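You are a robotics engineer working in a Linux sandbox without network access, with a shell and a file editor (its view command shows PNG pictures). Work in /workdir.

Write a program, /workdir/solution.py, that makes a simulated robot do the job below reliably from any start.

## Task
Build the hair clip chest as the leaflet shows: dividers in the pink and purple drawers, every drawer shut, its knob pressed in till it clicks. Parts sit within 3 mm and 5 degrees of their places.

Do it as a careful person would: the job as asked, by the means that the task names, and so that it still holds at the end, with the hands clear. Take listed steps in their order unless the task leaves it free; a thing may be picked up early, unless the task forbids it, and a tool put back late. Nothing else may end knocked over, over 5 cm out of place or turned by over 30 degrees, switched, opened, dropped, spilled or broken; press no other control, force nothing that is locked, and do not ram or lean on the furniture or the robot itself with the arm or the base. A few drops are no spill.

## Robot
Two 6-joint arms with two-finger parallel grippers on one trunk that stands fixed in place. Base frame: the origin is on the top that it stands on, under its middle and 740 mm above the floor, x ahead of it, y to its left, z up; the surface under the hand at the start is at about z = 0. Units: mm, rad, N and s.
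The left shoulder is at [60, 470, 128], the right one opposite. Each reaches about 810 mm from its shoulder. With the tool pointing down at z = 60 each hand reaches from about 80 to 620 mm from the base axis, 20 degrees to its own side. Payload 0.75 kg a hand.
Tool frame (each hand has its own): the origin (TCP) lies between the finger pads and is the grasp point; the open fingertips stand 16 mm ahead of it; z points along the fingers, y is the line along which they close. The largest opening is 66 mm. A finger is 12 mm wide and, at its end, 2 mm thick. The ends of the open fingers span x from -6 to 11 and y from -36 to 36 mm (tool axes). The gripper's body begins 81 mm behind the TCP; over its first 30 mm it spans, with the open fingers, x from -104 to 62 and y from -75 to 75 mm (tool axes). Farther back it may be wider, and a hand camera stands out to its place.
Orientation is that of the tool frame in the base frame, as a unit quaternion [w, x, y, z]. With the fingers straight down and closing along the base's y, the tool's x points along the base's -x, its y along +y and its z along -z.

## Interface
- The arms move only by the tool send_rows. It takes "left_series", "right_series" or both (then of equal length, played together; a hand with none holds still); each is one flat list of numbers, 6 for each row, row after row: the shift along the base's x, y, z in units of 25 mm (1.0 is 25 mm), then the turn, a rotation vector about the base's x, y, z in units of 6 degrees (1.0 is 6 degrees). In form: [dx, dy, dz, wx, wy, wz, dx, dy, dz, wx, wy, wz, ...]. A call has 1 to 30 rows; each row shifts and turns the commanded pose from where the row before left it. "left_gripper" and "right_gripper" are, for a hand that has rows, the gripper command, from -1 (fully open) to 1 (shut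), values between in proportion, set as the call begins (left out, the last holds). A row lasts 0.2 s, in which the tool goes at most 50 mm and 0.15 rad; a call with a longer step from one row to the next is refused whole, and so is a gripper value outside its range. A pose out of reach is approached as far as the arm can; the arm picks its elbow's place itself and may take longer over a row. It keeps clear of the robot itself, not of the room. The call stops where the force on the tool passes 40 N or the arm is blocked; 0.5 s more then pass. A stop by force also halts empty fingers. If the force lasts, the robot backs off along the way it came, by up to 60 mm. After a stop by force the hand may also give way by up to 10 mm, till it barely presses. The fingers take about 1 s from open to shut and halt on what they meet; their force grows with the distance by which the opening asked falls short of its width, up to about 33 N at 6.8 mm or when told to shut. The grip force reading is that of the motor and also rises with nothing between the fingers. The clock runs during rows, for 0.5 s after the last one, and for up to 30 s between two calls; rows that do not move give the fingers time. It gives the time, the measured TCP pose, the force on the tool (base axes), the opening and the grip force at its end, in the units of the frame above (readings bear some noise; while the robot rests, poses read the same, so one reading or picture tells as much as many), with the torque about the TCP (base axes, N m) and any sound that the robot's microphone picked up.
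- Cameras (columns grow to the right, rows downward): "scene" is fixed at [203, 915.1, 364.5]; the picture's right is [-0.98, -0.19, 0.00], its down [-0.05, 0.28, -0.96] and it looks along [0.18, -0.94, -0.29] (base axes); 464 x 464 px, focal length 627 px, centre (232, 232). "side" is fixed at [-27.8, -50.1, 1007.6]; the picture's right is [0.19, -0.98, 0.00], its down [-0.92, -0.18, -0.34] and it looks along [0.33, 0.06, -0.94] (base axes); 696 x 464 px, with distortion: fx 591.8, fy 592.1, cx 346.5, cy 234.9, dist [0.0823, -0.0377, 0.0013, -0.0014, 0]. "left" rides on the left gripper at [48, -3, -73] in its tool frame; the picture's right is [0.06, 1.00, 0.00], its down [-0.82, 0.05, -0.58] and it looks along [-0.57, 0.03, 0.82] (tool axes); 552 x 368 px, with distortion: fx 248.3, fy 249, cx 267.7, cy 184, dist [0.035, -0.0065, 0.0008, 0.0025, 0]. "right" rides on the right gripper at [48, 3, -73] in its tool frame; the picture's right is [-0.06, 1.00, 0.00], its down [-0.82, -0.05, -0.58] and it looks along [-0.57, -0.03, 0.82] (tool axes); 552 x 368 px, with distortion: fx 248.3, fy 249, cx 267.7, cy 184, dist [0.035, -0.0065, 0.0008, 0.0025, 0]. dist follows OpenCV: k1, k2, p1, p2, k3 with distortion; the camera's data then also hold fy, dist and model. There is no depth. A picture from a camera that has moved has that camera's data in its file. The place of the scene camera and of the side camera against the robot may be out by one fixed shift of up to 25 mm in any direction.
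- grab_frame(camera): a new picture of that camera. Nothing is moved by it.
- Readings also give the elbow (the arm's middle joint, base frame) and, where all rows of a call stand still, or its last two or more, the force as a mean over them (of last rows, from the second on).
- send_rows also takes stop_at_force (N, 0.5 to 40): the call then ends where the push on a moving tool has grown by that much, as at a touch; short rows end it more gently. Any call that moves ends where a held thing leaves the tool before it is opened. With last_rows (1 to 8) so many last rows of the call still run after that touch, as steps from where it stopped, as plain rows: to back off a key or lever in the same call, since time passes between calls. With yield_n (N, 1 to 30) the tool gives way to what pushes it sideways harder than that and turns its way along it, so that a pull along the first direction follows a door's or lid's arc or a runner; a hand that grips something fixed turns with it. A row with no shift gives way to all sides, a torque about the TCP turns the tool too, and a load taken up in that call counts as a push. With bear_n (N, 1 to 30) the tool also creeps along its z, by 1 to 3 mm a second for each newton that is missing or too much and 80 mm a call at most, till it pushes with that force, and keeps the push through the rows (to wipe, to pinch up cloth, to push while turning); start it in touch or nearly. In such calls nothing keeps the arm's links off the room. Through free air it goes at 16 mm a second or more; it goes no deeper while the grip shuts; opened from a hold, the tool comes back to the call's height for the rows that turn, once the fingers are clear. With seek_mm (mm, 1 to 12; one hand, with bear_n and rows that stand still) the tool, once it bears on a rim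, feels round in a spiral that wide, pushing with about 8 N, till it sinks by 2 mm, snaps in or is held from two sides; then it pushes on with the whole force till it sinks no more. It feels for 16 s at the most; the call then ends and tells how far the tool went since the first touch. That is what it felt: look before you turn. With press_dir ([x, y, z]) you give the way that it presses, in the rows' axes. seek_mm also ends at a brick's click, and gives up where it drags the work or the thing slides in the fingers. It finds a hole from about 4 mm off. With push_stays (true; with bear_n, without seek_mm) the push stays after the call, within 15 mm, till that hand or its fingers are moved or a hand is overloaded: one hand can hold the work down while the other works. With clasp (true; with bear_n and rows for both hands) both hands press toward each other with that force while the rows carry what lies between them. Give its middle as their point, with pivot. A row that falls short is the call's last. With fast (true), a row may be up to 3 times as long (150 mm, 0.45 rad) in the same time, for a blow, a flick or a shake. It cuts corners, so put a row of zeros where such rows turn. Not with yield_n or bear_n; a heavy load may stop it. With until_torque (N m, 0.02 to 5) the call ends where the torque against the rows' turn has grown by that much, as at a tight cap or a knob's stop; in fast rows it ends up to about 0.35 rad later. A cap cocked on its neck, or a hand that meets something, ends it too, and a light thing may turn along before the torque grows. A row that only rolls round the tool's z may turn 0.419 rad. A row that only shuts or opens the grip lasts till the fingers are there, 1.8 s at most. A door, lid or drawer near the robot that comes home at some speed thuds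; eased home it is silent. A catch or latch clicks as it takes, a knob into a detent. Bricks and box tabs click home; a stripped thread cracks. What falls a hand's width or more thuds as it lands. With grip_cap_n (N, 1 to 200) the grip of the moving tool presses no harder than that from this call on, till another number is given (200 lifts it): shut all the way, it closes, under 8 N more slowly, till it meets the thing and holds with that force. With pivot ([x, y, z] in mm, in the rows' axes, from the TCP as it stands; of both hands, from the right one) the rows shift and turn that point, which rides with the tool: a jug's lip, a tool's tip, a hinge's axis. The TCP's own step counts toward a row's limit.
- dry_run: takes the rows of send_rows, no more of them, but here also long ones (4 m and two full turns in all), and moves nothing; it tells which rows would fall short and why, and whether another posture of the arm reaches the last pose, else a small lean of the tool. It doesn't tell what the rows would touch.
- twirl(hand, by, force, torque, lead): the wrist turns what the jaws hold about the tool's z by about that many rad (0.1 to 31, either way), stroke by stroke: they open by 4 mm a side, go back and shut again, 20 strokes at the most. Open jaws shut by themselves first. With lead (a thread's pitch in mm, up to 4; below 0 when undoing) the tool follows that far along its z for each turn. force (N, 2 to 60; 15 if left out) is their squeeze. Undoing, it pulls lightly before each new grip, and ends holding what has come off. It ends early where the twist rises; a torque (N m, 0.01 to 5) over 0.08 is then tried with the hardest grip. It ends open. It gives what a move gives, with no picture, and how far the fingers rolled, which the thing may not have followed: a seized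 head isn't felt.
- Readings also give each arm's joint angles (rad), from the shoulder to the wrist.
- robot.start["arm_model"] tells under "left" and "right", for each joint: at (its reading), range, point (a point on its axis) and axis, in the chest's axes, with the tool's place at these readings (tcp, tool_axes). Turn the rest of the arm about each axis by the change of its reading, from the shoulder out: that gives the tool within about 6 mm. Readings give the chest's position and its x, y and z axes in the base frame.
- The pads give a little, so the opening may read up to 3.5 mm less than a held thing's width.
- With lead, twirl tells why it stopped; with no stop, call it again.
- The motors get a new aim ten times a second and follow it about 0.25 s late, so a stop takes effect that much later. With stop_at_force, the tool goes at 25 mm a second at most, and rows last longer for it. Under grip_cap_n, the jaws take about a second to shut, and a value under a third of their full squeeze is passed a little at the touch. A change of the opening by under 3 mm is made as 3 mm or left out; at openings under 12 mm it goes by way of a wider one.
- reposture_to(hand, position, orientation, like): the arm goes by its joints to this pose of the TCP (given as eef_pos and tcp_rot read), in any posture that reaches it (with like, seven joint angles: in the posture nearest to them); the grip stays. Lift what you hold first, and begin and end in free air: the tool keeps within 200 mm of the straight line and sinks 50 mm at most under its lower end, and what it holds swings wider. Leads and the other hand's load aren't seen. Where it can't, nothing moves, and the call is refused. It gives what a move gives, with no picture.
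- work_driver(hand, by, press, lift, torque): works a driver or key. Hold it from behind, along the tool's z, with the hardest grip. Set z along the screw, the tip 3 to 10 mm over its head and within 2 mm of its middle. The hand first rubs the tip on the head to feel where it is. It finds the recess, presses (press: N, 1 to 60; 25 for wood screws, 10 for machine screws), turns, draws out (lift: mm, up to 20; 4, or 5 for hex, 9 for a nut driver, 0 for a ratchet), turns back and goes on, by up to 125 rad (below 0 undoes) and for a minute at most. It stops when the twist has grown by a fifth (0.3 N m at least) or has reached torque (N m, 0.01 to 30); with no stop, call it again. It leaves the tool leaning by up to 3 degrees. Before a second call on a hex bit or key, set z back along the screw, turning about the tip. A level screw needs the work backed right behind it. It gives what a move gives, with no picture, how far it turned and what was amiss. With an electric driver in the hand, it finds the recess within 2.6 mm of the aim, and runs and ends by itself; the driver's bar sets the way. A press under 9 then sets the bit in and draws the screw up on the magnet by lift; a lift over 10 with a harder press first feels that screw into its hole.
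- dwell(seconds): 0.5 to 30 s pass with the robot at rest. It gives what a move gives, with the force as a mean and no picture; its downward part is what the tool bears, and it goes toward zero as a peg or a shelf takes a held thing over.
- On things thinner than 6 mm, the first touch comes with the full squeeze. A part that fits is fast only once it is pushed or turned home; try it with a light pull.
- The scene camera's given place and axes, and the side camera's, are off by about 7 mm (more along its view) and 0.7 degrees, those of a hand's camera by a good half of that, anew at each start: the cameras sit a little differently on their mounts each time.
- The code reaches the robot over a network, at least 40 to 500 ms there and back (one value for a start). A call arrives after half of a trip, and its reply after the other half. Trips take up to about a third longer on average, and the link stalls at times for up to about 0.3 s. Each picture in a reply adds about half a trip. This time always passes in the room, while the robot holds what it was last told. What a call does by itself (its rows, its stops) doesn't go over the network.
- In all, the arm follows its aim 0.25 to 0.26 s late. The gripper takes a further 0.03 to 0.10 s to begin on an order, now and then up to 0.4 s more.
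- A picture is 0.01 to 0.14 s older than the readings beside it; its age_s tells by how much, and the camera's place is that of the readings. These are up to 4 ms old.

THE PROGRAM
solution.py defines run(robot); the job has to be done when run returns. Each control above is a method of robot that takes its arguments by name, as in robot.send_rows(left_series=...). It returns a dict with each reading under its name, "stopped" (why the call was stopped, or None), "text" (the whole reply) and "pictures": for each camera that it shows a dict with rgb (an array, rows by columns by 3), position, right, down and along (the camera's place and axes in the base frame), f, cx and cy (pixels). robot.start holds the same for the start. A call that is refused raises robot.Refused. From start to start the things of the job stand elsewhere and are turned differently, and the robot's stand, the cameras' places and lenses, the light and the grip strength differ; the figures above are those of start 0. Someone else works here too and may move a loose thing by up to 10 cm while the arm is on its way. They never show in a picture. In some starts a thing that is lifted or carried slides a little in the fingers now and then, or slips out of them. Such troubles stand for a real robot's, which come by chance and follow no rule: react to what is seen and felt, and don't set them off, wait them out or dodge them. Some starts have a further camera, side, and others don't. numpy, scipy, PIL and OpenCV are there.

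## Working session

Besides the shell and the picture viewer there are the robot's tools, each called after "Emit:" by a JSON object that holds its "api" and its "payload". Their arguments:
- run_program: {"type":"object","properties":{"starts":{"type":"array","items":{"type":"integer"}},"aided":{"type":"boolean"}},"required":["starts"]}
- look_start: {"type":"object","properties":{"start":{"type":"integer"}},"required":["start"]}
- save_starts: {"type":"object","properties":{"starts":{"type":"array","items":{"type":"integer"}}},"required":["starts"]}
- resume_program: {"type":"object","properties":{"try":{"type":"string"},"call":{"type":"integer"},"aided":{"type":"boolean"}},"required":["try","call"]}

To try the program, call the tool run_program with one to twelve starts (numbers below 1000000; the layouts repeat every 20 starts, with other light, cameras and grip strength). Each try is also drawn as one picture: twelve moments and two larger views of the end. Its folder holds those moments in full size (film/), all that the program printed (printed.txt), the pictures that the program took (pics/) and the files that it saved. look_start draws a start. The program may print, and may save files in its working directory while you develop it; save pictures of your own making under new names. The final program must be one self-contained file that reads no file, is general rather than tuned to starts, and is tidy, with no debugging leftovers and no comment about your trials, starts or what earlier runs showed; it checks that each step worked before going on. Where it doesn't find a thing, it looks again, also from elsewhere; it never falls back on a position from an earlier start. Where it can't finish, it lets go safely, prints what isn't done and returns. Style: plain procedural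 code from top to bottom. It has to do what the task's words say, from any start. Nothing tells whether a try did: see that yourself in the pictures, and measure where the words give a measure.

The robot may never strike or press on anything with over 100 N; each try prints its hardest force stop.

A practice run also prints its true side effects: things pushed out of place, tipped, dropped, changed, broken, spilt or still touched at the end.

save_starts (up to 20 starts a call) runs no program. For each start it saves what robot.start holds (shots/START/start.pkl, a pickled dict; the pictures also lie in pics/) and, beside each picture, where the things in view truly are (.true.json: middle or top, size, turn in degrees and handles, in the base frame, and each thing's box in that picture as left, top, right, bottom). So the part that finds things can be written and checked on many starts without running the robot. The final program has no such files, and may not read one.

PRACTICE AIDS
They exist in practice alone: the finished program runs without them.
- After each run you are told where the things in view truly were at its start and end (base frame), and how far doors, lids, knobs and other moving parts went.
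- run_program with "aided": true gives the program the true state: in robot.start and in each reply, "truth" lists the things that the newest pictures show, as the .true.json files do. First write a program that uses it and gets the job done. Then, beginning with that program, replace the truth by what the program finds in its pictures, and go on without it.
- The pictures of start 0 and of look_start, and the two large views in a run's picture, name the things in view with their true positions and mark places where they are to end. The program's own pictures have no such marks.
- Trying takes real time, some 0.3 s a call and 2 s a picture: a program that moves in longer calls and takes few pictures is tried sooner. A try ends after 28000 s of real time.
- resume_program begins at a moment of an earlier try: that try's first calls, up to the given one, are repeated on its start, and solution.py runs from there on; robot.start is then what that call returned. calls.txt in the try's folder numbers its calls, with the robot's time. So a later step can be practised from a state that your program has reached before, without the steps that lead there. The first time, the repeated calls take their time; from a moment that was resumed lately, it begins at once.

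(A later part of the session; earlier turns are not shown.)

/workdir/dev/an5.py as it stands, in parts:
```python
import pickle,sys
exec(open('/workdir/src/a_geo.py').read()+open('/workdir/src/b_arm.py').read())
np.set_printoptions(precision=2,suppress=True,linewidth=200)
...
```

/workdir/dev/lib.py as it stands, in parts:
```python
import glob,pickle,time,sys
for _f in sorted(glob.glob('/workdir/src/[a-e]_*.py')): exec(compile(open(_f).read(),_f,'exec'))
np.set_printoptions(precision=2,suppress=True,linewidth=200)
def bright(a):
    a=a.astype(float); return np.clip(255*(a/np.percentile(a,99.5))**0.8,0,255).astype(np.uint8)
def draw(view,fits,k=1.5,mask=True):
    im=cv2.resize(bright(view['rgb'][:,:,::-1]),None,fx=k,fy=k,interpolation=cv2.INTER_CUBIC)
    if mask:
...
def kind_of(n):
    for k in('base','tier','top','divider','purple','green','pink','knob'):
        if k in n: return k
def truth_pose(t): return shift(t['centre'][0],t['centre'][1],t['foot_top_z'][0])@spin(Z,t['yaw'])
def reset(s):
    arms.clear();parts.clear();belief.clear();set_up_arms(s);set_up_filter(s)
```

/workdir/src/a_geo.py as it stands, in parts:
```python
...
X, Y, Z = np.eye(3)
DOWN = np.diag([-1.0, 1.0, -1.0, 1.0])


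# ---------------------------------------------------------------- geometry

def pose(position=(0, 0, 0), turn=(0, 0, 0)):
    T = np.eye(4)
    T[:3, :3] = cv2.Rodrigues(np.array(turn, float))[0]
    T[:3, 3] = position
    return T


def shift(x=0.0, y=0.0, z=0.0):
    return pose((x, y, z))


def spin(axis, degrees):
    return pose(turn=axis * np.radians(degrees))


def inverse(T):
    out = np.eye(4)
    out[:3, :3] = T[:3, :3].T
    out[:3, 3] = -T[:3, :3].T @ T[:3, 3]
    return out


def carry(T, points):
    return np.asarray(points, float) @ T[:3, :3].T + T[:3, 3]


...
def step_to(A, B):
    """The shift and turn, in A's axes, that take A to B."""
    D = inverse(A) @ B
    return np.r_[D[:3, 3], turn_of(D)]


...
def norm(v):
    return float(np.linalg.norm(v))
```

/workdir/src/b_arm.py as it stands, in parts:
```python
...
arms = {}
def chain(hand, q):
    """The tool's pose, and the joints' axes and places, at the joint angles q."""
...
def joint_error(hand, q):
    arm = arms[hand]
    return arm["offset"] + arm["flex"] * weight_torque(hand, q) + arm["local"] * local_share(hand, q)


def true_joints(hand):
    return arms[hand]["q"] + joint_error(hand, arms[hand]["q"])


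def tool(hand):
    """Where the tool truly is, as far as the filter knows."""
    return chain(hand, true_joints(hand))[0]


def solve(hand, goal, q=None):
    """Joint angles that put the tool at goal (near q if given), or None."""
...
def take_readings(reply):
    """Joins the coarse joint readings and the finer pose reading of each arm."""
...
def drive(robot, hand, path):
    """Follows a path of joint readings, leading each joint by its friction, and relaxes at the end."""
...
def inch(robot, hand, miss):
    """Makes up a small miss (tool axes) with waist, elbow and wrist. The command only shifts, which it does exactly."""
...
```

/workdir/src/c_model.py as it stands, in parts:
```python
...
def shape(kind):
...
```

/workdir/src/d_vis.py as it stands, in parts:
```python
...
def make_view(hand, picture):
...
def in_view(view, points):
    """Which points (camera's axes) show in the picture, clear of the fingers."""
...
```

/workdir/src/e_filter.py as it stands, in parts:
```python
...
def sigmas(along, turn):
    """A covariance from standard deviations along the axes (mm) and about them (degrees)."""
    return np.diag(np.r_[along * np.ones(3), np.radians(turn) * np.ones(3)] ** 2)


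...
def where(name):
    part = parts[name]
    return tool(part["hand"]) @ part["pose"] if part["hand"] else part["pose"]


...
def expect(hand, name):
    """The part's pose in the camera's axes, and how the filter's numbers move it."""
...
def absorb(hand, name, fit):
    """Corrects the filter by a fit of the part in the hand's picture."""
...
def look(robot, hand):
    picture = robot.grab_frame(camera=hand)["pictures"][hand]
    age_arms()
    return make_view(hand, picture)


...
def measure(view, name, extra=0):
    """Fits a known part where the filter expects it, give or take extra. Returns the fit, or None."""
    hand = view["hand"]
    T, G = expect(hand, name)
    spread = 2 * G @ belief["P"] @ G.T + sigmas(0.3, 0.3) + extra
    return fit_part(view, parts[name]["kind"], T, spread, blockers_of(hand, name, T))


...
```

View /workdir/v/a.jpg

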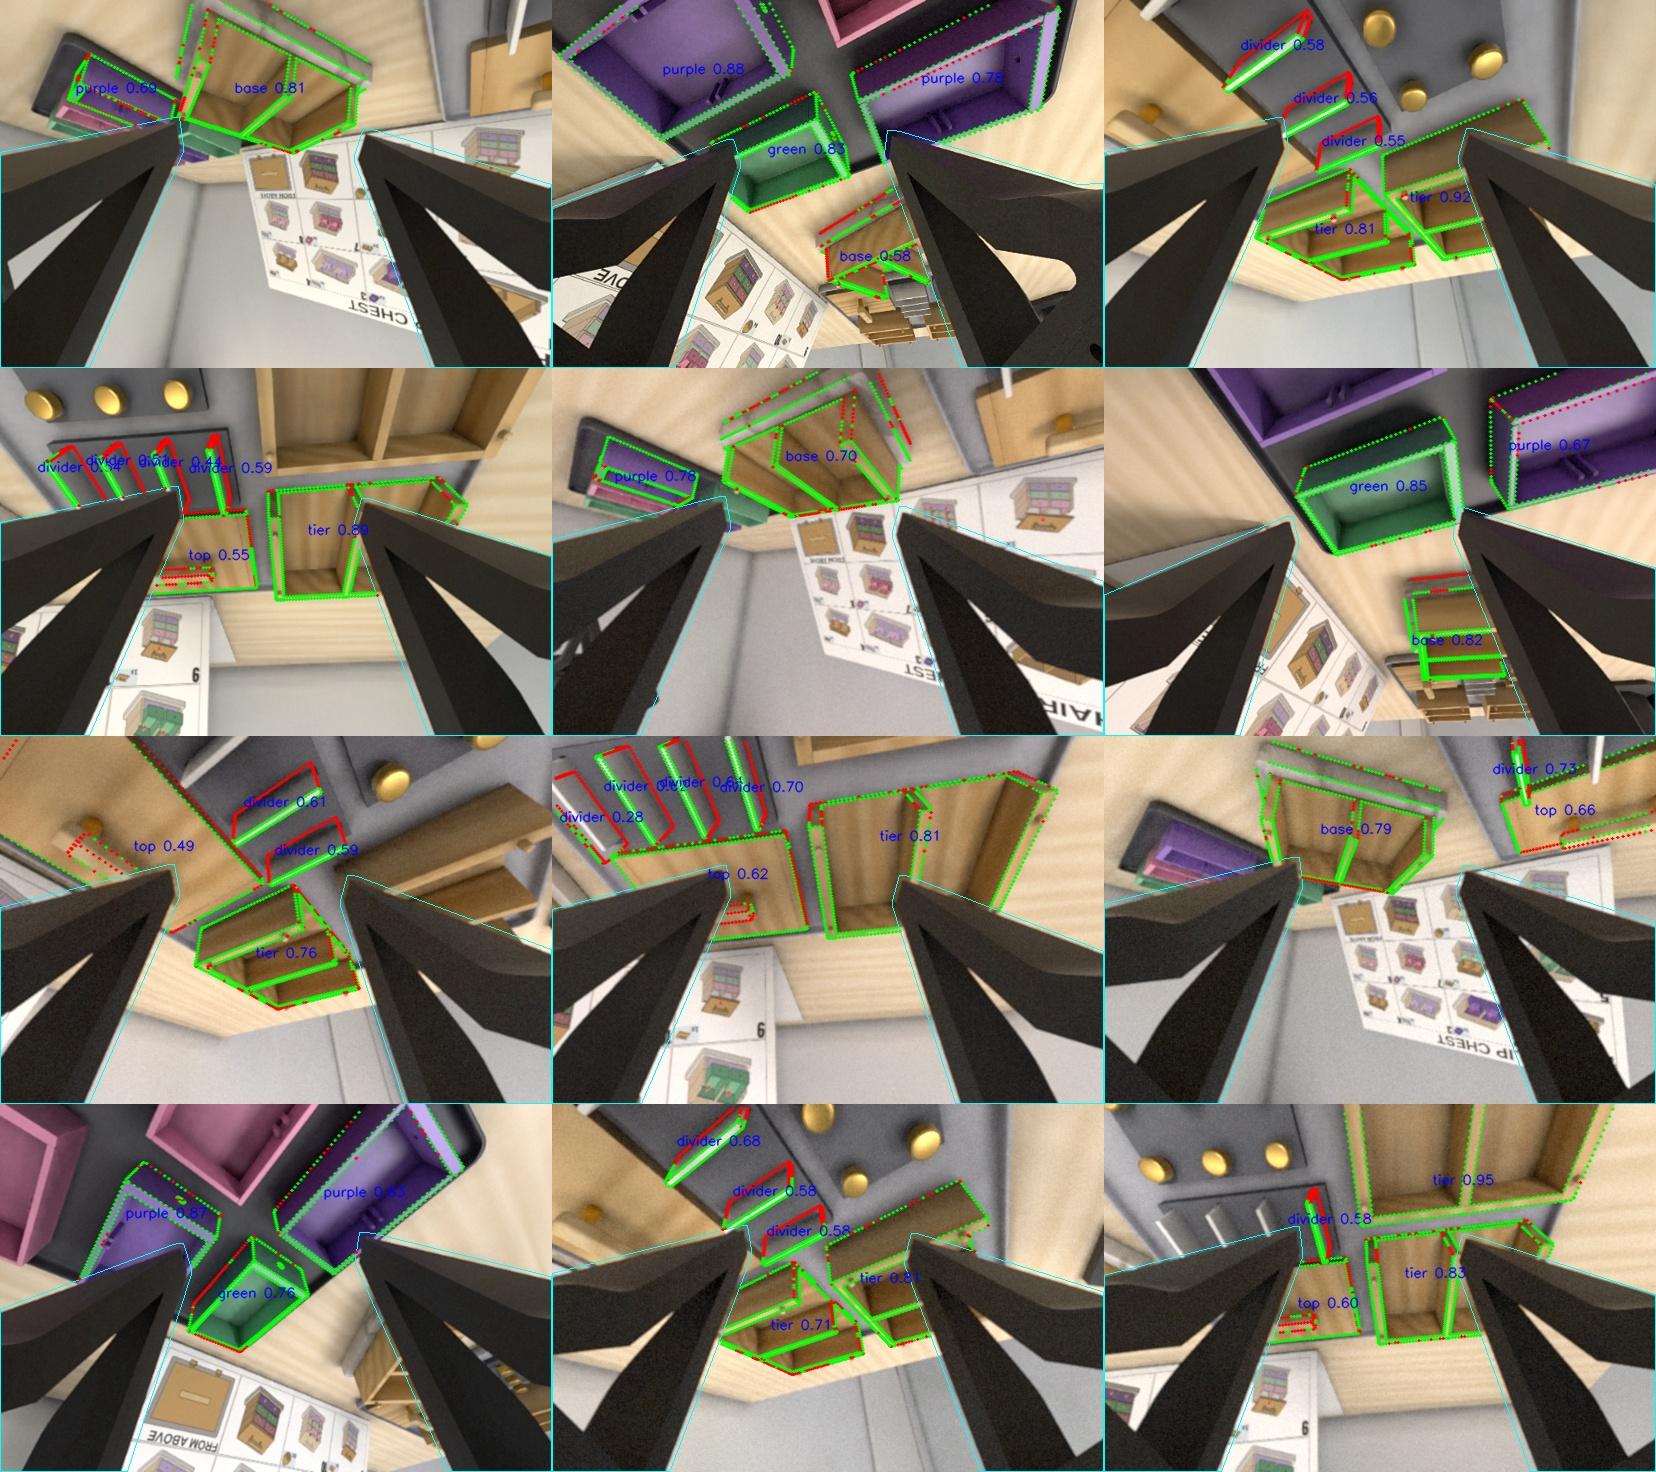

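```bash
cd /workdir; cat >> src/b_arm.py <<'E'


def readings_for(hand, q):
    """What the joints read when they truly stand at q."""
    return q - joint_error(hand, q - arms[hand]["offset"])


def line(hand, q, goals, pace):
    """True joint angles along straight lines from q through the goals, at most pace mm apart."""
    path = []
    for goal in goals:
        T = chain(hand, q)[0]
        turn = step_to(T, goal)[3:]
        count = int(max(norm(goal[:3, 3] - T[:3, 3]), norm(turn) * 250) / pace) + 1
        for f in np.arange(1, count + 1) / count:
            between = T @ pose(turn=turn * f)
            between[:3, 3] += (goal[:3, 3] - T[:3, 3]) * f
            q = solve(hand, between, q)
            if q is None:
                raise Trouble("a pose on the way is out of reach")
            path.append(q)
    return path


def move(robot, hand, *goals, pace=20.0):
    return drive(robot, hand, [readings_for(hand, q) for q in line(hand, true_joints(hand), goals, pace)])


def swing(robot, hand, goal):
    """Goes to the goal by the joints, so that the wrist takes the way round that it can."""
    q, end = true_joints(hand), solve(hand, goal)
    if end is None:
        raise Trouble("a pose is out of reach")
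    count = int(max(np.abs(end - q).max() / 0.1, norm(goal[:3, 3] - tool(hand)[:3, 3]) / 28)) + 2
    shares = (1 - np.cos(np.linspace(0, np.pi, count + 1)[1:])) / 4 + np.linspace(0, 0.5, count + 1)[1:]
    return drive(robot, hand, [readings_for(hand, q + (end - q) * f) for f in shares])


def settle(robot, hand, goal, within=0.5, point=(0, 0, 0)):
    """Brings a point of the tool to where the goal has it."""
    for _ in range(5):
        miss = carry(inverse(tool(hand)) @ goal, point) - point
        if norm(miss) < within:
            break
        if norm(miss) > 2.5 or norm(step_to(tool(hand), goal)[3:]) > 0.012:
            move(robot, hand, goal)
        else:
            inch(robot, hand, miss)


def set_grip(robot, hand, width, **options):
    """Asks for an opening in mm, 0 for the full squeeze, and waits for the fingers."""
    rows = 1 + int(abs(arms[hand]["width"] - width) / 16)
    reply = robot.send_rows(**{hand + "_series": [0.0] * 6 * rows, hand + "_gripper": 1 - width / 33}, **options)
    take_readings(reply)
    return reply


def take_command(robot, hand, T):
    """Sends the arm to a pose given outright, so that its command is known from then on."""
    x, y, z, w = Rotation.from_matrix(T[:3, :3]).as_quat()
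    like = np.insert(arms[hand]["q"], 2, 0.0)
    take_readings(robot.reposture_to(hand=hand, position=T[:3, 3].tolist(), orientation=[w, x, y, z], like=like.tolist()))
    arms[hand]["command"] = T
E
python3 - <<'E'
s=open('/workdir/src/a_geo.py').read()
s=s.replace('''DOWN = np.diag([-1.0, 1.0, -1.0, 1.0])
''','''DOWN = np.diag([-1.0, 1.0, -1.0, 1.0])


class Trouble(Exception):
    """A step did not work out."""
''')
open('/workdir/src/a_geo.py','w').write(s)
s=open('/workdir/dev/lib.py').read()
s=s[s.index('np.set_print'):]
open('/workdir/dev/dbg.py','w').write('import pickle,time,sys\n'+s+'''
LOGF=[]
def log(*a):
    if not LOGF: LOGF.append(open('out.txt','w'))
    print(*a,file=LOGF[0],flush=True)
def snap(view,fits,name):
    cv2.imwrite(name+'.jpg',draw(view,fits))
def keep(view,name):
    pickle.dump(dict(pic={k:view[k] for k in('rgb','f','fy','cx','cy','dist','hand')},arms=arms,parts=parts,belief=belief),open(name+'.pkl','wb'))
def see_all(robot,h,name,kinds=('base','tier','purple','green','pink')):
    v=look(robot,h);F=[];msg=''
    share=lambda n:in_view(v,carry(expect(h,n)[0],shape(parts[n]['kind'])['edges'][:,:3])).mean()
    for n in sorted(parts,key=lambda n:-share(n)):
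        T=expect(h,n)[0]
        if share(n)<.35 or T[2,3]>380 or parts[n]['kind'] not in kinds: continue
        f=measure(v,n);F.append(f)
        if f:
            msg+=' %s %.2f (%.1f)'%(n,f['quality'],norm(carry(f['pose'],(0,0,20))-carry(T,(0,0,20))))
            if f['quality']>.6: absorb(h,n,f)
    log(name,h,msg);snap(v,F,name);keep(v,name);return v
def from_truth(s):
    c={}
    for t in sorted(s['truth'],key=lambda t:(round(t['centre'][0]/60),t['centre'][1])):
        k=kind_of(t['name']);c[k]=c.get(k,0)+1
        put(k+('' if k in('base','top') else str(c[k])),truth_pose(t),sigmas(np.array([7,7,.5]),np.array([.2,.2,2])),k)
''')
open('/workdir/dev/lib.py','w').write('''import glob
for _f in sorted(glob.glob('/workdir/src/[a-y]_*.py'))+['/workdir/dev/dbg.py']: exec(compile(open(_f).read(),_f,'exec'))
def restore(path):
    d=pickle.load(open(path,'rb'))
    for a,k in((arms,'arms'),(parts,'parts'),(belief,'belief')): a.clear();a.update(d[k])
    return make_view(d['pic']['hand'],d['pic'])
''')
E
cat > dev/x1.py <<'E'
def run(robot):
    s=robot.start;reset(s);from_truth(s)
    for h,sg in(('right',-1),('left',1)): take_command(robot,h,shift(260,sg*280,230)@DOWN)
    h='left'
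    for i,(x,y,z,a) in enumerate([(360,330,200,0),(380,200,170,-60),(350,80,170,0),(380,60,130,-90)]):
        swing(robot,h,shift(x,y,z)@spin(Z,a)@DOWN);see_all(robot,h,'s%d'%i)
    k=0
    T=where('top')
    for a,t,d in((0,0,60),(-90,0,60),(-45,25,40),(90,20,40),(-90,35,30)):
        swing(robot,h,shift(*T[:2,3],36+d)@spin(Z,a)@shift(-15-t,0,0)@spin(Y,-t)@DOWN);see_all(robot,h,'t%d'%k);k+=1
    T=where('knob1');k=0
    for a,t,d in((0,0,30),(0,30,28),(-90,30,30),(-45,40,32),(-90,0,30)):
        swing(robot,h,shift(*T[:2,3],26+d)@spin(Z,a)@shift(-10-t*1.,0,0)@spin(Y,-t)@DOWN);see_all(robot,h,'k%d'%k);k+=1
    move(robot,h,shift(0,0,100)@tool(h))
    B=where('base');G=min([B@shift(0,0,PLINTH+STOREY-4)@spin(Z,a)@DOWN for a in(90,-90)],key=lambda G:abs(solve(h,G)[5]))
    swing(robot,h,shift(z=60)@G);see_all(robot,h,'b0');set_grip(robot,h,30)
    B=where('base');G=min([B@shift(0,0,PLINTH+STOREY-4)@spin(Z,a)@DOWN for a in(90,-90)],key=lambda G:abs(solve(h,G)[5]))
    move(robot,h,shift(z=25)@G,G,pace=12);settle(robot,h,G,.8);see_all(robot,h,'b1')
    r=set_grip(robot,h,0);log(r['text']);see_all(robot,h,'b2')
    def rep(G):
        r=move(robot,h,G,pace=8);log(step_to(tool(h),G)*[1,1,1,57,57,57],r['left_ft_force'],r['left_wrist_torque'],r['left_width'],r['stopped'],[(k,v) for k,v in r.items() if 'sound' in k])
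    rep(shift(z=10)@G);rep(shift(z=25)@G);see_all(robot,h,'b3',());rep(G)
    for dx in(-20,-60,-120): rep(shift(dx,0,0)@G)
    G=shift(-120,0,0)@G;see_all(robot,h,'b4',())
    for a in(10,30,60): rep(G@spin(Z,a))
    see_all(robot,h,'b5',())
    set_grip(robot,h,30);move(robot,h,shift(z=80)@tool(h));see_all(robot,h,'b6',())
E
cat > dev/mk.sh <<'E'
#!/bin/bash
cd /workdir; cat src/[a-y]_*.py dev/dbg.py dev/$1.py > solution.py; python3 -m py_compile solution.py
E
chmod +x dev/mk.sh; dev/mk.sh x1
```

```text
(no output)
```

Emit:
{"api": "run_program", "payload": {"starts": [6], "aided": true}}

```text
start 6: the program ran to its end; ended at 134 s after 60 calls; force stops 0; side effects: none; picture: runs/013_start6/film.png
truly, at the start (base frame, mm): clip chest base middle [395.0, 9.0, 32.0], turned -95.0 degrees; chest tier middle [307.0, 385.0, 27.0], turned -90.0 degrees; chest tier middle [439.0, 385.0, 27.0], turned -90.0 degrees; chest top middle [454.0, 228.0, 22.0], turned -90.0 degrees; purple chest drawer middle [430.0, -241.0, 21.0], turned -92.0 degrees; white drawer divider middle [366.0, 283.0, 19.0], turned 0.0 degrees; purple chest drawer middle [313.0, -152.0, 21.0], turned -92.0 degrees; white drawer divider middle [366.0, 248.0, 19.0], turned 0.0 degrees; green chest drawer middle [308.0, -324.0, 21.0], turned -92.0 degrees; green chest drawer middle [433.0, -155.0, 21.0], turned -92.0 degrees; pink chest drawer middle [311.0, -238.0, 21.0], turned -92.0 degrees; white drawer divider middle [366.0, 213.0, 19.0], turned 0.0 degrees; pink chest drawer middle [428.0, -327.0, 21.0], turned -92.0 degrees; white drawer divider middle [366.0, 178.0, 19.0], turned 0.0 degrees; drawer knob middle [275.0, 270.0, 16.0], turned 90.0 degrees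; drawer knob middle [275.0, 230.0, 16.0], turned 90.0 degrees
truly, at the end (base frame, mm): clip chest base middle [276.0, 6.0, 32.0], turned -155.0 degrees; chest tier middle [317.0, 407.0, 27.0], turned -91.0 degrees; chest tier middle [439.0, 389.0, 27.0], turned -91.0 degrees; chest top middle [444.0, 227.0, 22.0], turned -90.0 degrees; purple chest drawer middle [430.0, -241.0, 21.0], turned -92.0 degrees; white drawer divider middle [365.0, 288.0, 19.0], turned -1.0 degrees; purple chest drawer middle [313.0, -152.0, 21.0], turned -92.0 degrees; white drawer divider middle [364.0, 253.0, 19.0], turned -1.0 degrees; green chest drawer middle [308.0, -324.0, 21.0], turned -92.0 degrees; green chest drawer middle [433.0, -155.0, 21.0], turned -92.0 degrees; pink chest drawer middle [311.0, -238.0, 21.0], turned -92.0 degrees; white drawer divider middle [364.0, 218.0, 19.0], turned -1.0 degrees; pink chest drawer middle [428.0, -327.0, 21.0], turned -92.0 degrees; white drawer divider middle [364.0, 183.0, 19.0], turned -1.0 degrees; drawer knob middle [277.0, 264.0, 19.0], turned 17.0 degrees; drawer knob middle [273.0, 236.0, 16.0], turned 89.0 degrees
```

```bash
cd /workdir; cat runs/013_start6/out.txt | grep -v "^right\|^chest"
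```

```text
s0 left  tier2 0.81 (7.4) tier1 0.92 (1.9)
s1 left  base 0.86 (1.1)
s2 left  base 0.86 (1.7)
s3 left  pink1 0.77 (2.3) purple1 0.80 (0.8) purple2 0.74 (1.0) green2 0.81 (1.3) base 0.89 (2.0)
t0 left 
t1 left  base 0.87 (2.8)
t2 left 
t3 left  tier2 0.86 (4.4) tier1 0.77 (0.1)
t4 left  base 0.76 (2.5)
k0 left 
k1 left  tier2 0.77 (1.3)
k2 left  base 0.78 (1.5)
k3 left  base 0.82 (5.5)
k4 left 
b0 left  base 0.91 (1.6)
b1 left  base 0.86 (0.4)
t: 104.9
left_eef_pos: [396.2, 8.1, 53.2]
left_tcp_rot: [0.011, 0.057, 0.998, 0.009]
left_ft_force: [-1.6, 1.3, 0.4]
left_mean force: [-0.33, 0.33, -0.13]
left_wrist_torque: [-0.06, -0.15, -0.03]
left_width: 6.0
left_grasp_force: 20.2
left_joint angles: [0.951, 0.901, 0.0, 0.721, -0.028, 1.522, 0.838]
left_elbow: [218.0, 249.0, 268.2]
left joints allow a turn about the tool's z of: [3.84, -2.094]
b2 left 
[-2.14 -2.02 -8.13  0.91 -0.74  0.03] [-4.7, 6.4, -9.2] [-0.07, -0.09, -0.01] 6.0 None []
[-0.08 -0.78 -9.25  0.42 -0.33  0.02] [2.7, -4.0, -8.8] [-0.04, 0.02, -0.03] 6.0 None []
b3 left 
[-1.35  0.71 -1.25  0.17 -0.22 -0.13] [1.8, -4.2, -4.7] [0.05, 0.16, -0.01] 6.0 None []
[ 1.81 -1.15  2.5   0.24  0.15  0.12] [-5.4, 8.3, -9.7] [-0.09, -0.04, 0.02] 6.0 None []
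[ 6.25 -2.97 -1.87  0.02  0.37  0.57] [8.1, -6.2, -2.6] [0.11, -0.08, 0.01] 6.0 None []
[-0.88 -0.03 -3.41  0.31 -0.38 -0.07] [0.7, 1.7, -8.8] [-0.11, -0.08, 0.03] 6.0 None []
b4 left 
[-2.75  0.58 -3.26  0.26 -0.39 -0.28] [-0.4, 2.4, -10.3] [-0.13, 0.03, -0.03] 6.0 None []
[-1.06  2.19 -0.84  0.07 -0.06 -0.18] [0.6, -2.3, -8.8] [0.03, 0.04, 0.02] 6.0 None []
[-2.64  0.97 -2.53 -0.15 -0.59 -0.1 ] [-1.5, 2.4, -10.0] [0.09, 0.06, -0.01] 6.0 None []
b5 left 
b6 left 
```

```bash
cd /workdir; ls; ls src dev runs; wc -l src/* dev/*.py; cat src/a_geo.py src/b_arm.py
```

```text
__pycache__
all_truth.txt
dev
pics
runs
shots
solution.py
src
start0
v
dev:
__pycache__
an2.py
an3.py
an4.py
an5.py
an_move.py
cal1.pkl
cal1.py
cal2.py
col1.py
dbg.py
fing1.py
fing2.pkl
fing2.py
fing3.py
fit1.pkl
fit1.py
fit2.pkl
fit2.py
fit2d.pkl
fit2t.pkl
fr1.py
fr2.py
fr3.py
fr4.py
fr5.py
fr6.py
k1.py
lib.py
mk.sh
plot.py
rect1.py
t.py
t_move.py
t_move2.py
tv1.py
v0.py
x1.py

runs:
002_start19
003_start19
004_start10
004_start19
005_start19
006_start11
006_start18
006_start5
007_start3
007_start7
008_start3
008_start7
009_start3
010_start3
011_start3
012_start7
013_start6

src:
a_geo.py
b_arm.py
c_model.py
d_vis.py
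e_filter.py
   82 src/a_geo.py
  233 src/b_arm.py
   66 src/c_model.py
  241 src/d_vis.py
  172 src/e_filter.py
    8 dev/an2.py
   15 dev/an3.py
   15 dev/an4.py
   26 dev/an5.py
   12 dev/an_move.py
   15 dev/cal1.py
   50 dev/cal2.py
   12 dev/col1.py
   46 dev/dbg.py
   25 dev/fing1.py
   60 dev/fing2.py
   12 dev/fing3.py
   20 dev/fit1.py
   54 dev/fit2.py
   31 dev/fr1.py
   15 dev/fr2.py
   16 dev/fr3.py
   26 dev/fr4.py
   16 dev/fr5.py
   27 dev/fr6.py
   19 dev/k1.py
    6 dev/lib.py
   19 dev/plot.py
   36 dev/rect1.py
    7 dev/t.py
   27 dev/t_move.py
   31 dev/t_move2.py
   25 dev/tv1.py
  135 dev/v0.py
   27 dev/x1.py
 1627 total
"""Builds the hair clip chest in the order of its leaflet.

Every part has a model of its edges. The hand cameras fit these models, and one Kalman filter
keeps the parts' poses together with the errors of the arms' joints and the cameras' mounts.
Units are mm, rad and N unless a name says degrees; poses are 4 x 4 matrices.
"""
import cv2
import numpy as np
from scipy.spatial.transform import Rotation

X, Y, Z = np.eye(3)
DOWN = np.diag([-1.0, 1.0, -1.0, 1.0])


class Trouble(Exception):
    """A step did not work out."""


# ---------------------------------------------------------------- geometry

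def pose(position=(0, 0, 0), turn=(0, 0, 0)):
    T = np.eye(4)
    T[:3, :3] = cv2.Rodrigues(np.array(turn, float))[0]
    T[:3, 3] = position
    return T


def shift(x=0.0, y=0.0, z=0.0):
    return pose((x, y, z))


def spin(axis, degrees):
    return pose(turn=axis * np.radians(degrees))


def inverse(T):
    out = np.eye(4)
    out[:3, :3] = T[:3, :3].T
    out[:3, 3] = -T[:3, :3].T @ T[:3, 3]
    return out


def carry(T, points):
    return np.asarray(points, float) @ T[:3, :3].T + T[:3, 3]


def turn_of(T):
    return Rotation.from_matrix(T[:3, :3]).as_rotvec()


def nudge(T, step):
    """T after a small shift and turn in its own axes."""
    return T @ pose(step[:3], step[3:])


def step_to(A, B):
    """The shift and turn, in A's axes, that take A to B."""
    D = inverse(A) @ B
    return np.r_[D[:3, 3], turn_of(D)]


def adjoint(T):
    A = np.zeros((6, 6))
    A[:3, :3] = A[3:, 3:] = T[:3, :3]
    A[:3, 3:] = np.cross(T[:3, 3], T[:3, :3].T).T
    return A


def heading(T):
    return np.degrees(np.arctan2(T[1, 0], T[0, 0]))


def wrap(degrees):
    return (degrees + 180) % 360 - 180


def unit(v):
    return v / (np.linalg.norm(v, axis=-1, keepdims=True) + 1e-12)


def norm(v):
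    return float(np.linalg.norm(v))


# ---------------------------------------------------------------- arms

JOINTS = [0, 1, 3, 4, 5, 6]
STIFFNESS = np.array([43.0, 65.0, 110.0, 20.0, 30.0, 10.0])
LOCAL_ERROR = 0.0013
arms = {}


def chain(hand, q):
    """The tool's pose, and the joints' axes and places, at the joint angles q."""
    arm = arms[hand]
    T = shift(z=arm["trunk"])
    axes, places = np.zeros((6, 3)), np.zeros((6, 3))
    for j in range(6):
        axes[j] = T[:3, :3] @ arm["axes"][j]
        places[j] = carry(T, arm["places"][j])
        joint = pose(turn=arm["axes"][j] * (q[j] - arm["home"][j]))
        joint[:3, 3] = arm["places"][j] - joint[:3, :3] @ arm["places"][j]
        T = T @ joint
    return T @ arm["tool"], axes, places


def jacobian(hand, q):
    """The tool's pose, and how the joints shift and turn it in its own axes."""
    T, axes, places = chain(hand, q)
    return T, np.r_[(np.cross(axes, T[:3, 3] - places) @ T[:3, :3]).T, (axes @ T[:3, :3]).T]


def weight_torque(hand, q):
    """Roughly what the arm's own weight puts on each joint, in N m."""
    T, axes, p = chain(hand, q)
    masses = [(1, 0.79, (p[1] + 2 * p[2]) / 3), (2, 0.32, (p[2] + p[3]) / 2), (3, 0.41, (p[3] + p[4]) / 2),
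              (4, 0.12, (p[4] + p[5]) / 2), (5, 0.7, carry(T, (-10, 0, -110)))]
    torque = np.zeros(6)
    for link, mass, middle in masses:
        torque[:link + 1] += mass * 0.00981 * (np.cross(middle - p, -Z) * axes).sum(1)[:link + 1]
    return torque


def local_share(hand, q):
    """How much of the joint error found at the last look still holds at q."""
    return 0.93 * np.exp(-norm(q - arms[hand]["looked"]) / 0.6)


def joint_error(hand, q):
    arm = arms[hand]
    return arm["offset"] + arm["flex"] * weight_torque(hand, q) + arm["local"] * local_share(hand, q)


def true_joints(hand):
    return arms[hand]["q"] + joint_error(hand, arms[hand]["q"])


def tool(hand):
    """Where the tool truly is, as far as the filter knows."""
    return chain(hand, true_joints(hand))[0]


def solve(hand, goal, q=None):
    """Joint angles that put the tool at goal (near q if given), or None."""
    if q is None:
        reach = carry(goal, (0, 0, -200)) - arms[hand]["places"][0]
        sign = arms[hand]["axes"][0][2]
        q = np.array([np.arctan2(reach[1], reach[0]) * sign, 0.1, 1.5, 0.0, 1.4, 0.0])
        across = inverse(chain(hand, q)[0]) @ goal
        roll = np.arctan2(across[1, 0] - across[0, 1], across[0, 0] + across[1, 1])
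        q[5] = roll * jacobian(hand, q)[1][5, 5]
    q = q.copy()
    for _ in range(40):
        T, J = jacobian(hand, q)
        step = np.linalg.lstsq(J, step_to(T, goal), rcond=1e-7)[0]
        q += step / max(1.0, np.abs(step).max() / 0.3)
        if np.abs(step).max() < 1e-5:
            q[5] = (q[5] + np.pi) % (2 * np.pi) - np.pi
            return q if norm(step_to(T, goal)) < 0.1 else None
    return None


def read_pose(reply, hand):
    w, x, y, z = reply[hand + "_tcp_rot"]
    return pose(reply[hand + "_eef_pos"], Rotation.from_quat([x, y, z, w]).as_rotvec())


def take_readings(reply):
    """Joins the coarse joint readings and the finer pose reading of each arm."""
    for hand, arm in arms.items():
        q = np.array(reply[hand + "_joint angles"])[JOINTS]
        T, J = jacobian(hand, q)
        weight = 1 / np.array([0.13] * 3 + [0.0008] * 3)
        A = np.r_[J * weight[:, None], np.eye(6) / 0.0006]
        b = np.r_[step_to(T, read_pose(reply, hand)) * weight, np.zeros(6)]
        arm["q"] = q + np.linalg.lstsq(A, b, rcond=None)[0]
        arm["width"] = reply[hand + "_width"]
        if reply["stopped"]:
            arm["command"] = chain(hand, arm["q"])[0]


def set_up_arms(start):
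    for hand in ("left", "right"):
        model = start["arm_model"][hand]
        tip = pose(model["tcp"], turn_of(np.array(model["tool_axes"]).T))
        arms[hand] = dict(axes=unit(np.array(model["axis"])[JOINTS]), places=np.array(model["point"])[JOINTS],
                          home=np.array(model["at"])[JOINTS], limits=np.array(model["range"])[JOINTS],
                          tool=tip, trunk=round(start["chest position"][2]), offset=np.zeros(6), flex=np.zeros(6),
                          local=np.zeros(6), looked=np.zeros(6), trim=np.zeros(6))
    take_readings(start)


def friction(hand, q):
    """The middle and the half width of the lead that the command needs to move each joint."""
    load = weight_torque(hand, q)[1]
    middle = np.array([0, -0.002 - 0.003 * load, -0.0055, 0, -0.001, 0]) + arms[hand]["trim"]
    return middle, np.array([0.0025, 0.0085 + 0.0015 * abs(load), 0.0075, 0.0025, 0.004, 0.0025])


def send(robot, hand, commands, **options):
    """Sends joint commands as rows of tool steps. Returns the last reply."""
    arm = arms[hand]
    rows, last = [], arm["command"]
    for q in commands:
        T = chain(hand, q)[0]
        row = np.r_[(T[:3, 3] - last[:3, 3]) / 25, np.degrees(turn_of(T @ inverse(last))) / 6]
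        pieces = int(max(norm(row[:3]) / 1.9, norm(row[3:]) / 1.35)) + 1
        rows += [row / pieces] * pieces
        last = T
    arm["command"] = last
    for first in range(0, len(rows), 30):
        series = [float(v) for v in np.ravel(rows[first:first + 30])]
        reply = robot.send_rows(**{hand + "_series": series}, **options)
        take_readings(reply)
        if reply["stopped"]:
            break
    return reply


def drive(robot, hand, path):
    """Follows a path of joint readings, leading each joint by its friction, and relaxes at the end."""
    arm = arms[hand]
    commands, last = [], arm["q"]
    for q in path:
        middle, half = friction(hand, q)
        sense = np.sign(q - last) * (np.abs(q - last) > 2e-4)
        last = np.where(sense != 0, q, last)
        commands.append(q + middle + sense * half)
    reply = send(robot, hand, commands + [commands[-1]] * 2 + [path[-1] + middle])
    if not reply["stopped"]:
        arm["trim"] += 0.6 * np.clip(path[-1] - arm["q"], -0.01, 0.01) * (sense != 0)
    return reply


def inch(robot, hand, miss):
    """Makes up a small miss (tool axes) with waist, elbow and wrist. The command only shifts, which it does exactly."""
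    arm = arms[hand]
    q, J = arm["q"], jacobian(hand, arm["q"])[1]
    moved, idle = [0, 2, 4], [1, 3, 5]
    step = np.zeros(6)
    step[moved] = np.linalg.solve(J[:3, moved].T @ J[:3, moved] + 900 * np.eye(3), J[:3, moved].T @ miss)
    sense = np.sign(step) * (np.abs(step) * np.linalg.norm(J[:3], axis=0) > 0.15)
    middle, half = friction(hand, q)
    now = solve(hand, arm["command"], q)
    commands = []
    for lead in (sense * half, sense * half, 0):
        change = q + step + middle + lead - now
        change[idle] = -np.linalg.solve(J[3:, idle].T @ J[3:, idle] + 0.01 * np.eye(3), J[3:, idle].T @ J[3:, moved] @ change[moved])
        commands.append(now + change)
    send(robot, hand, commands)
    arm["trim"] += 0.8 * np.clip(q + step - arm["q"], -0.006, 0.006) * (sense != 0)


def readings_for(hand, q):
    """What the joints read when they truly stand at q."""
    return q - joint_error(hand, q - arms[hand]["offset"])


def line(hand, q, goals, pace):
    """True joint angles along straight lines from q through the goals, at most pace mm apart."""
    path = []
    for goal in goals:
        T = chain(hand, q)[0]
        turn = step_to(T, goal)[3:]
        count = int(max(norm(goal[:3, 3] - T[:3, 3]), norm(turn) * 250) / pace) + 1
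        for f in np.arange(1, count + 1) / count:
            between = T @ pose(turn=turn * f)
            between[:3, 3] += (goal[:3, 3] - T[:3, 3]) * f
            q = solve(hand, between, q)
            if q is None:
                raise Trouble("a pose on the way is out of reach")
            path.append(q)
    return path


def move(robot, hand, *goals, pace=20.0):
    return drive(robot, hand, [readings_for(hand, q) for q in line(hand, true_joints(hand), goals, pace)])


def swing(robot, hand, goal):
    """Goes to the goal by the joints, so that the wrist takes the way round that it can."""
    q, end = true_joints(hand), solve(hand, goal)
    if end is None:
        raise Trouble("a pose is out of reach")
    count = int(max(np.abs(end - q).max() / 0.1, norm(goal[:3, 3] - tool(hand)[:3, 3]) / 28)) + 2
    shares = (1 - np.cos(np.linspace(0, np.pi, count + 1)[1:])) / 4 + np.linspace(0, 0.5, count + 1)[1:]
    return drive(robot, hand, [readings_for(hand, q + (end - q) * f) for f in shares])


def settle(robot, hand, goal, within=0.5, point=(0, 0, 0)):
    """Brings a point of the tool to where the goal has it."""
    for _ in range(5):
        miss = carry(inverse(tool(hand)) @ goal, point) - point
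        if norm(miss) < within:
            break
        if norm(miss) > 2.5 or norm(step_to(tool(hand), goal)[3:]) > 0.012:
            move(robot, hand, goal)
        else:
            inch(robot, hand, miss)


def set_grip(robot, hand, width, **options):
    """Asks for an opening in mm, 0 for the full squeeze, and waits for the fingers."""
    rows = 1 + int(abs(arms[hand]["width"] - width) / 16)
    reply = robot.send_rows(**{hand + "_series": [0.0] * 6 * rows, hand + "_gripper": 1 - width / 33}, **options)
    take_readings(reply)
    return reply


def take_command(robot, hand, T):
    """Sends the arm to a pose given outright, so that its command is known from then on."""
    x, y, z, w = Rotation.from_matrix(T[:3, :3]).as_quat()
    like = np.insert(arms[hand]["q"], 2, 0.0)
    take_readings(robot.reposture_to(hand=hand, position=T[:3, 3].tolist(), orientation=[w, x, y, z], like=like.tolist()))
    arms[hand]["command"] = T
```

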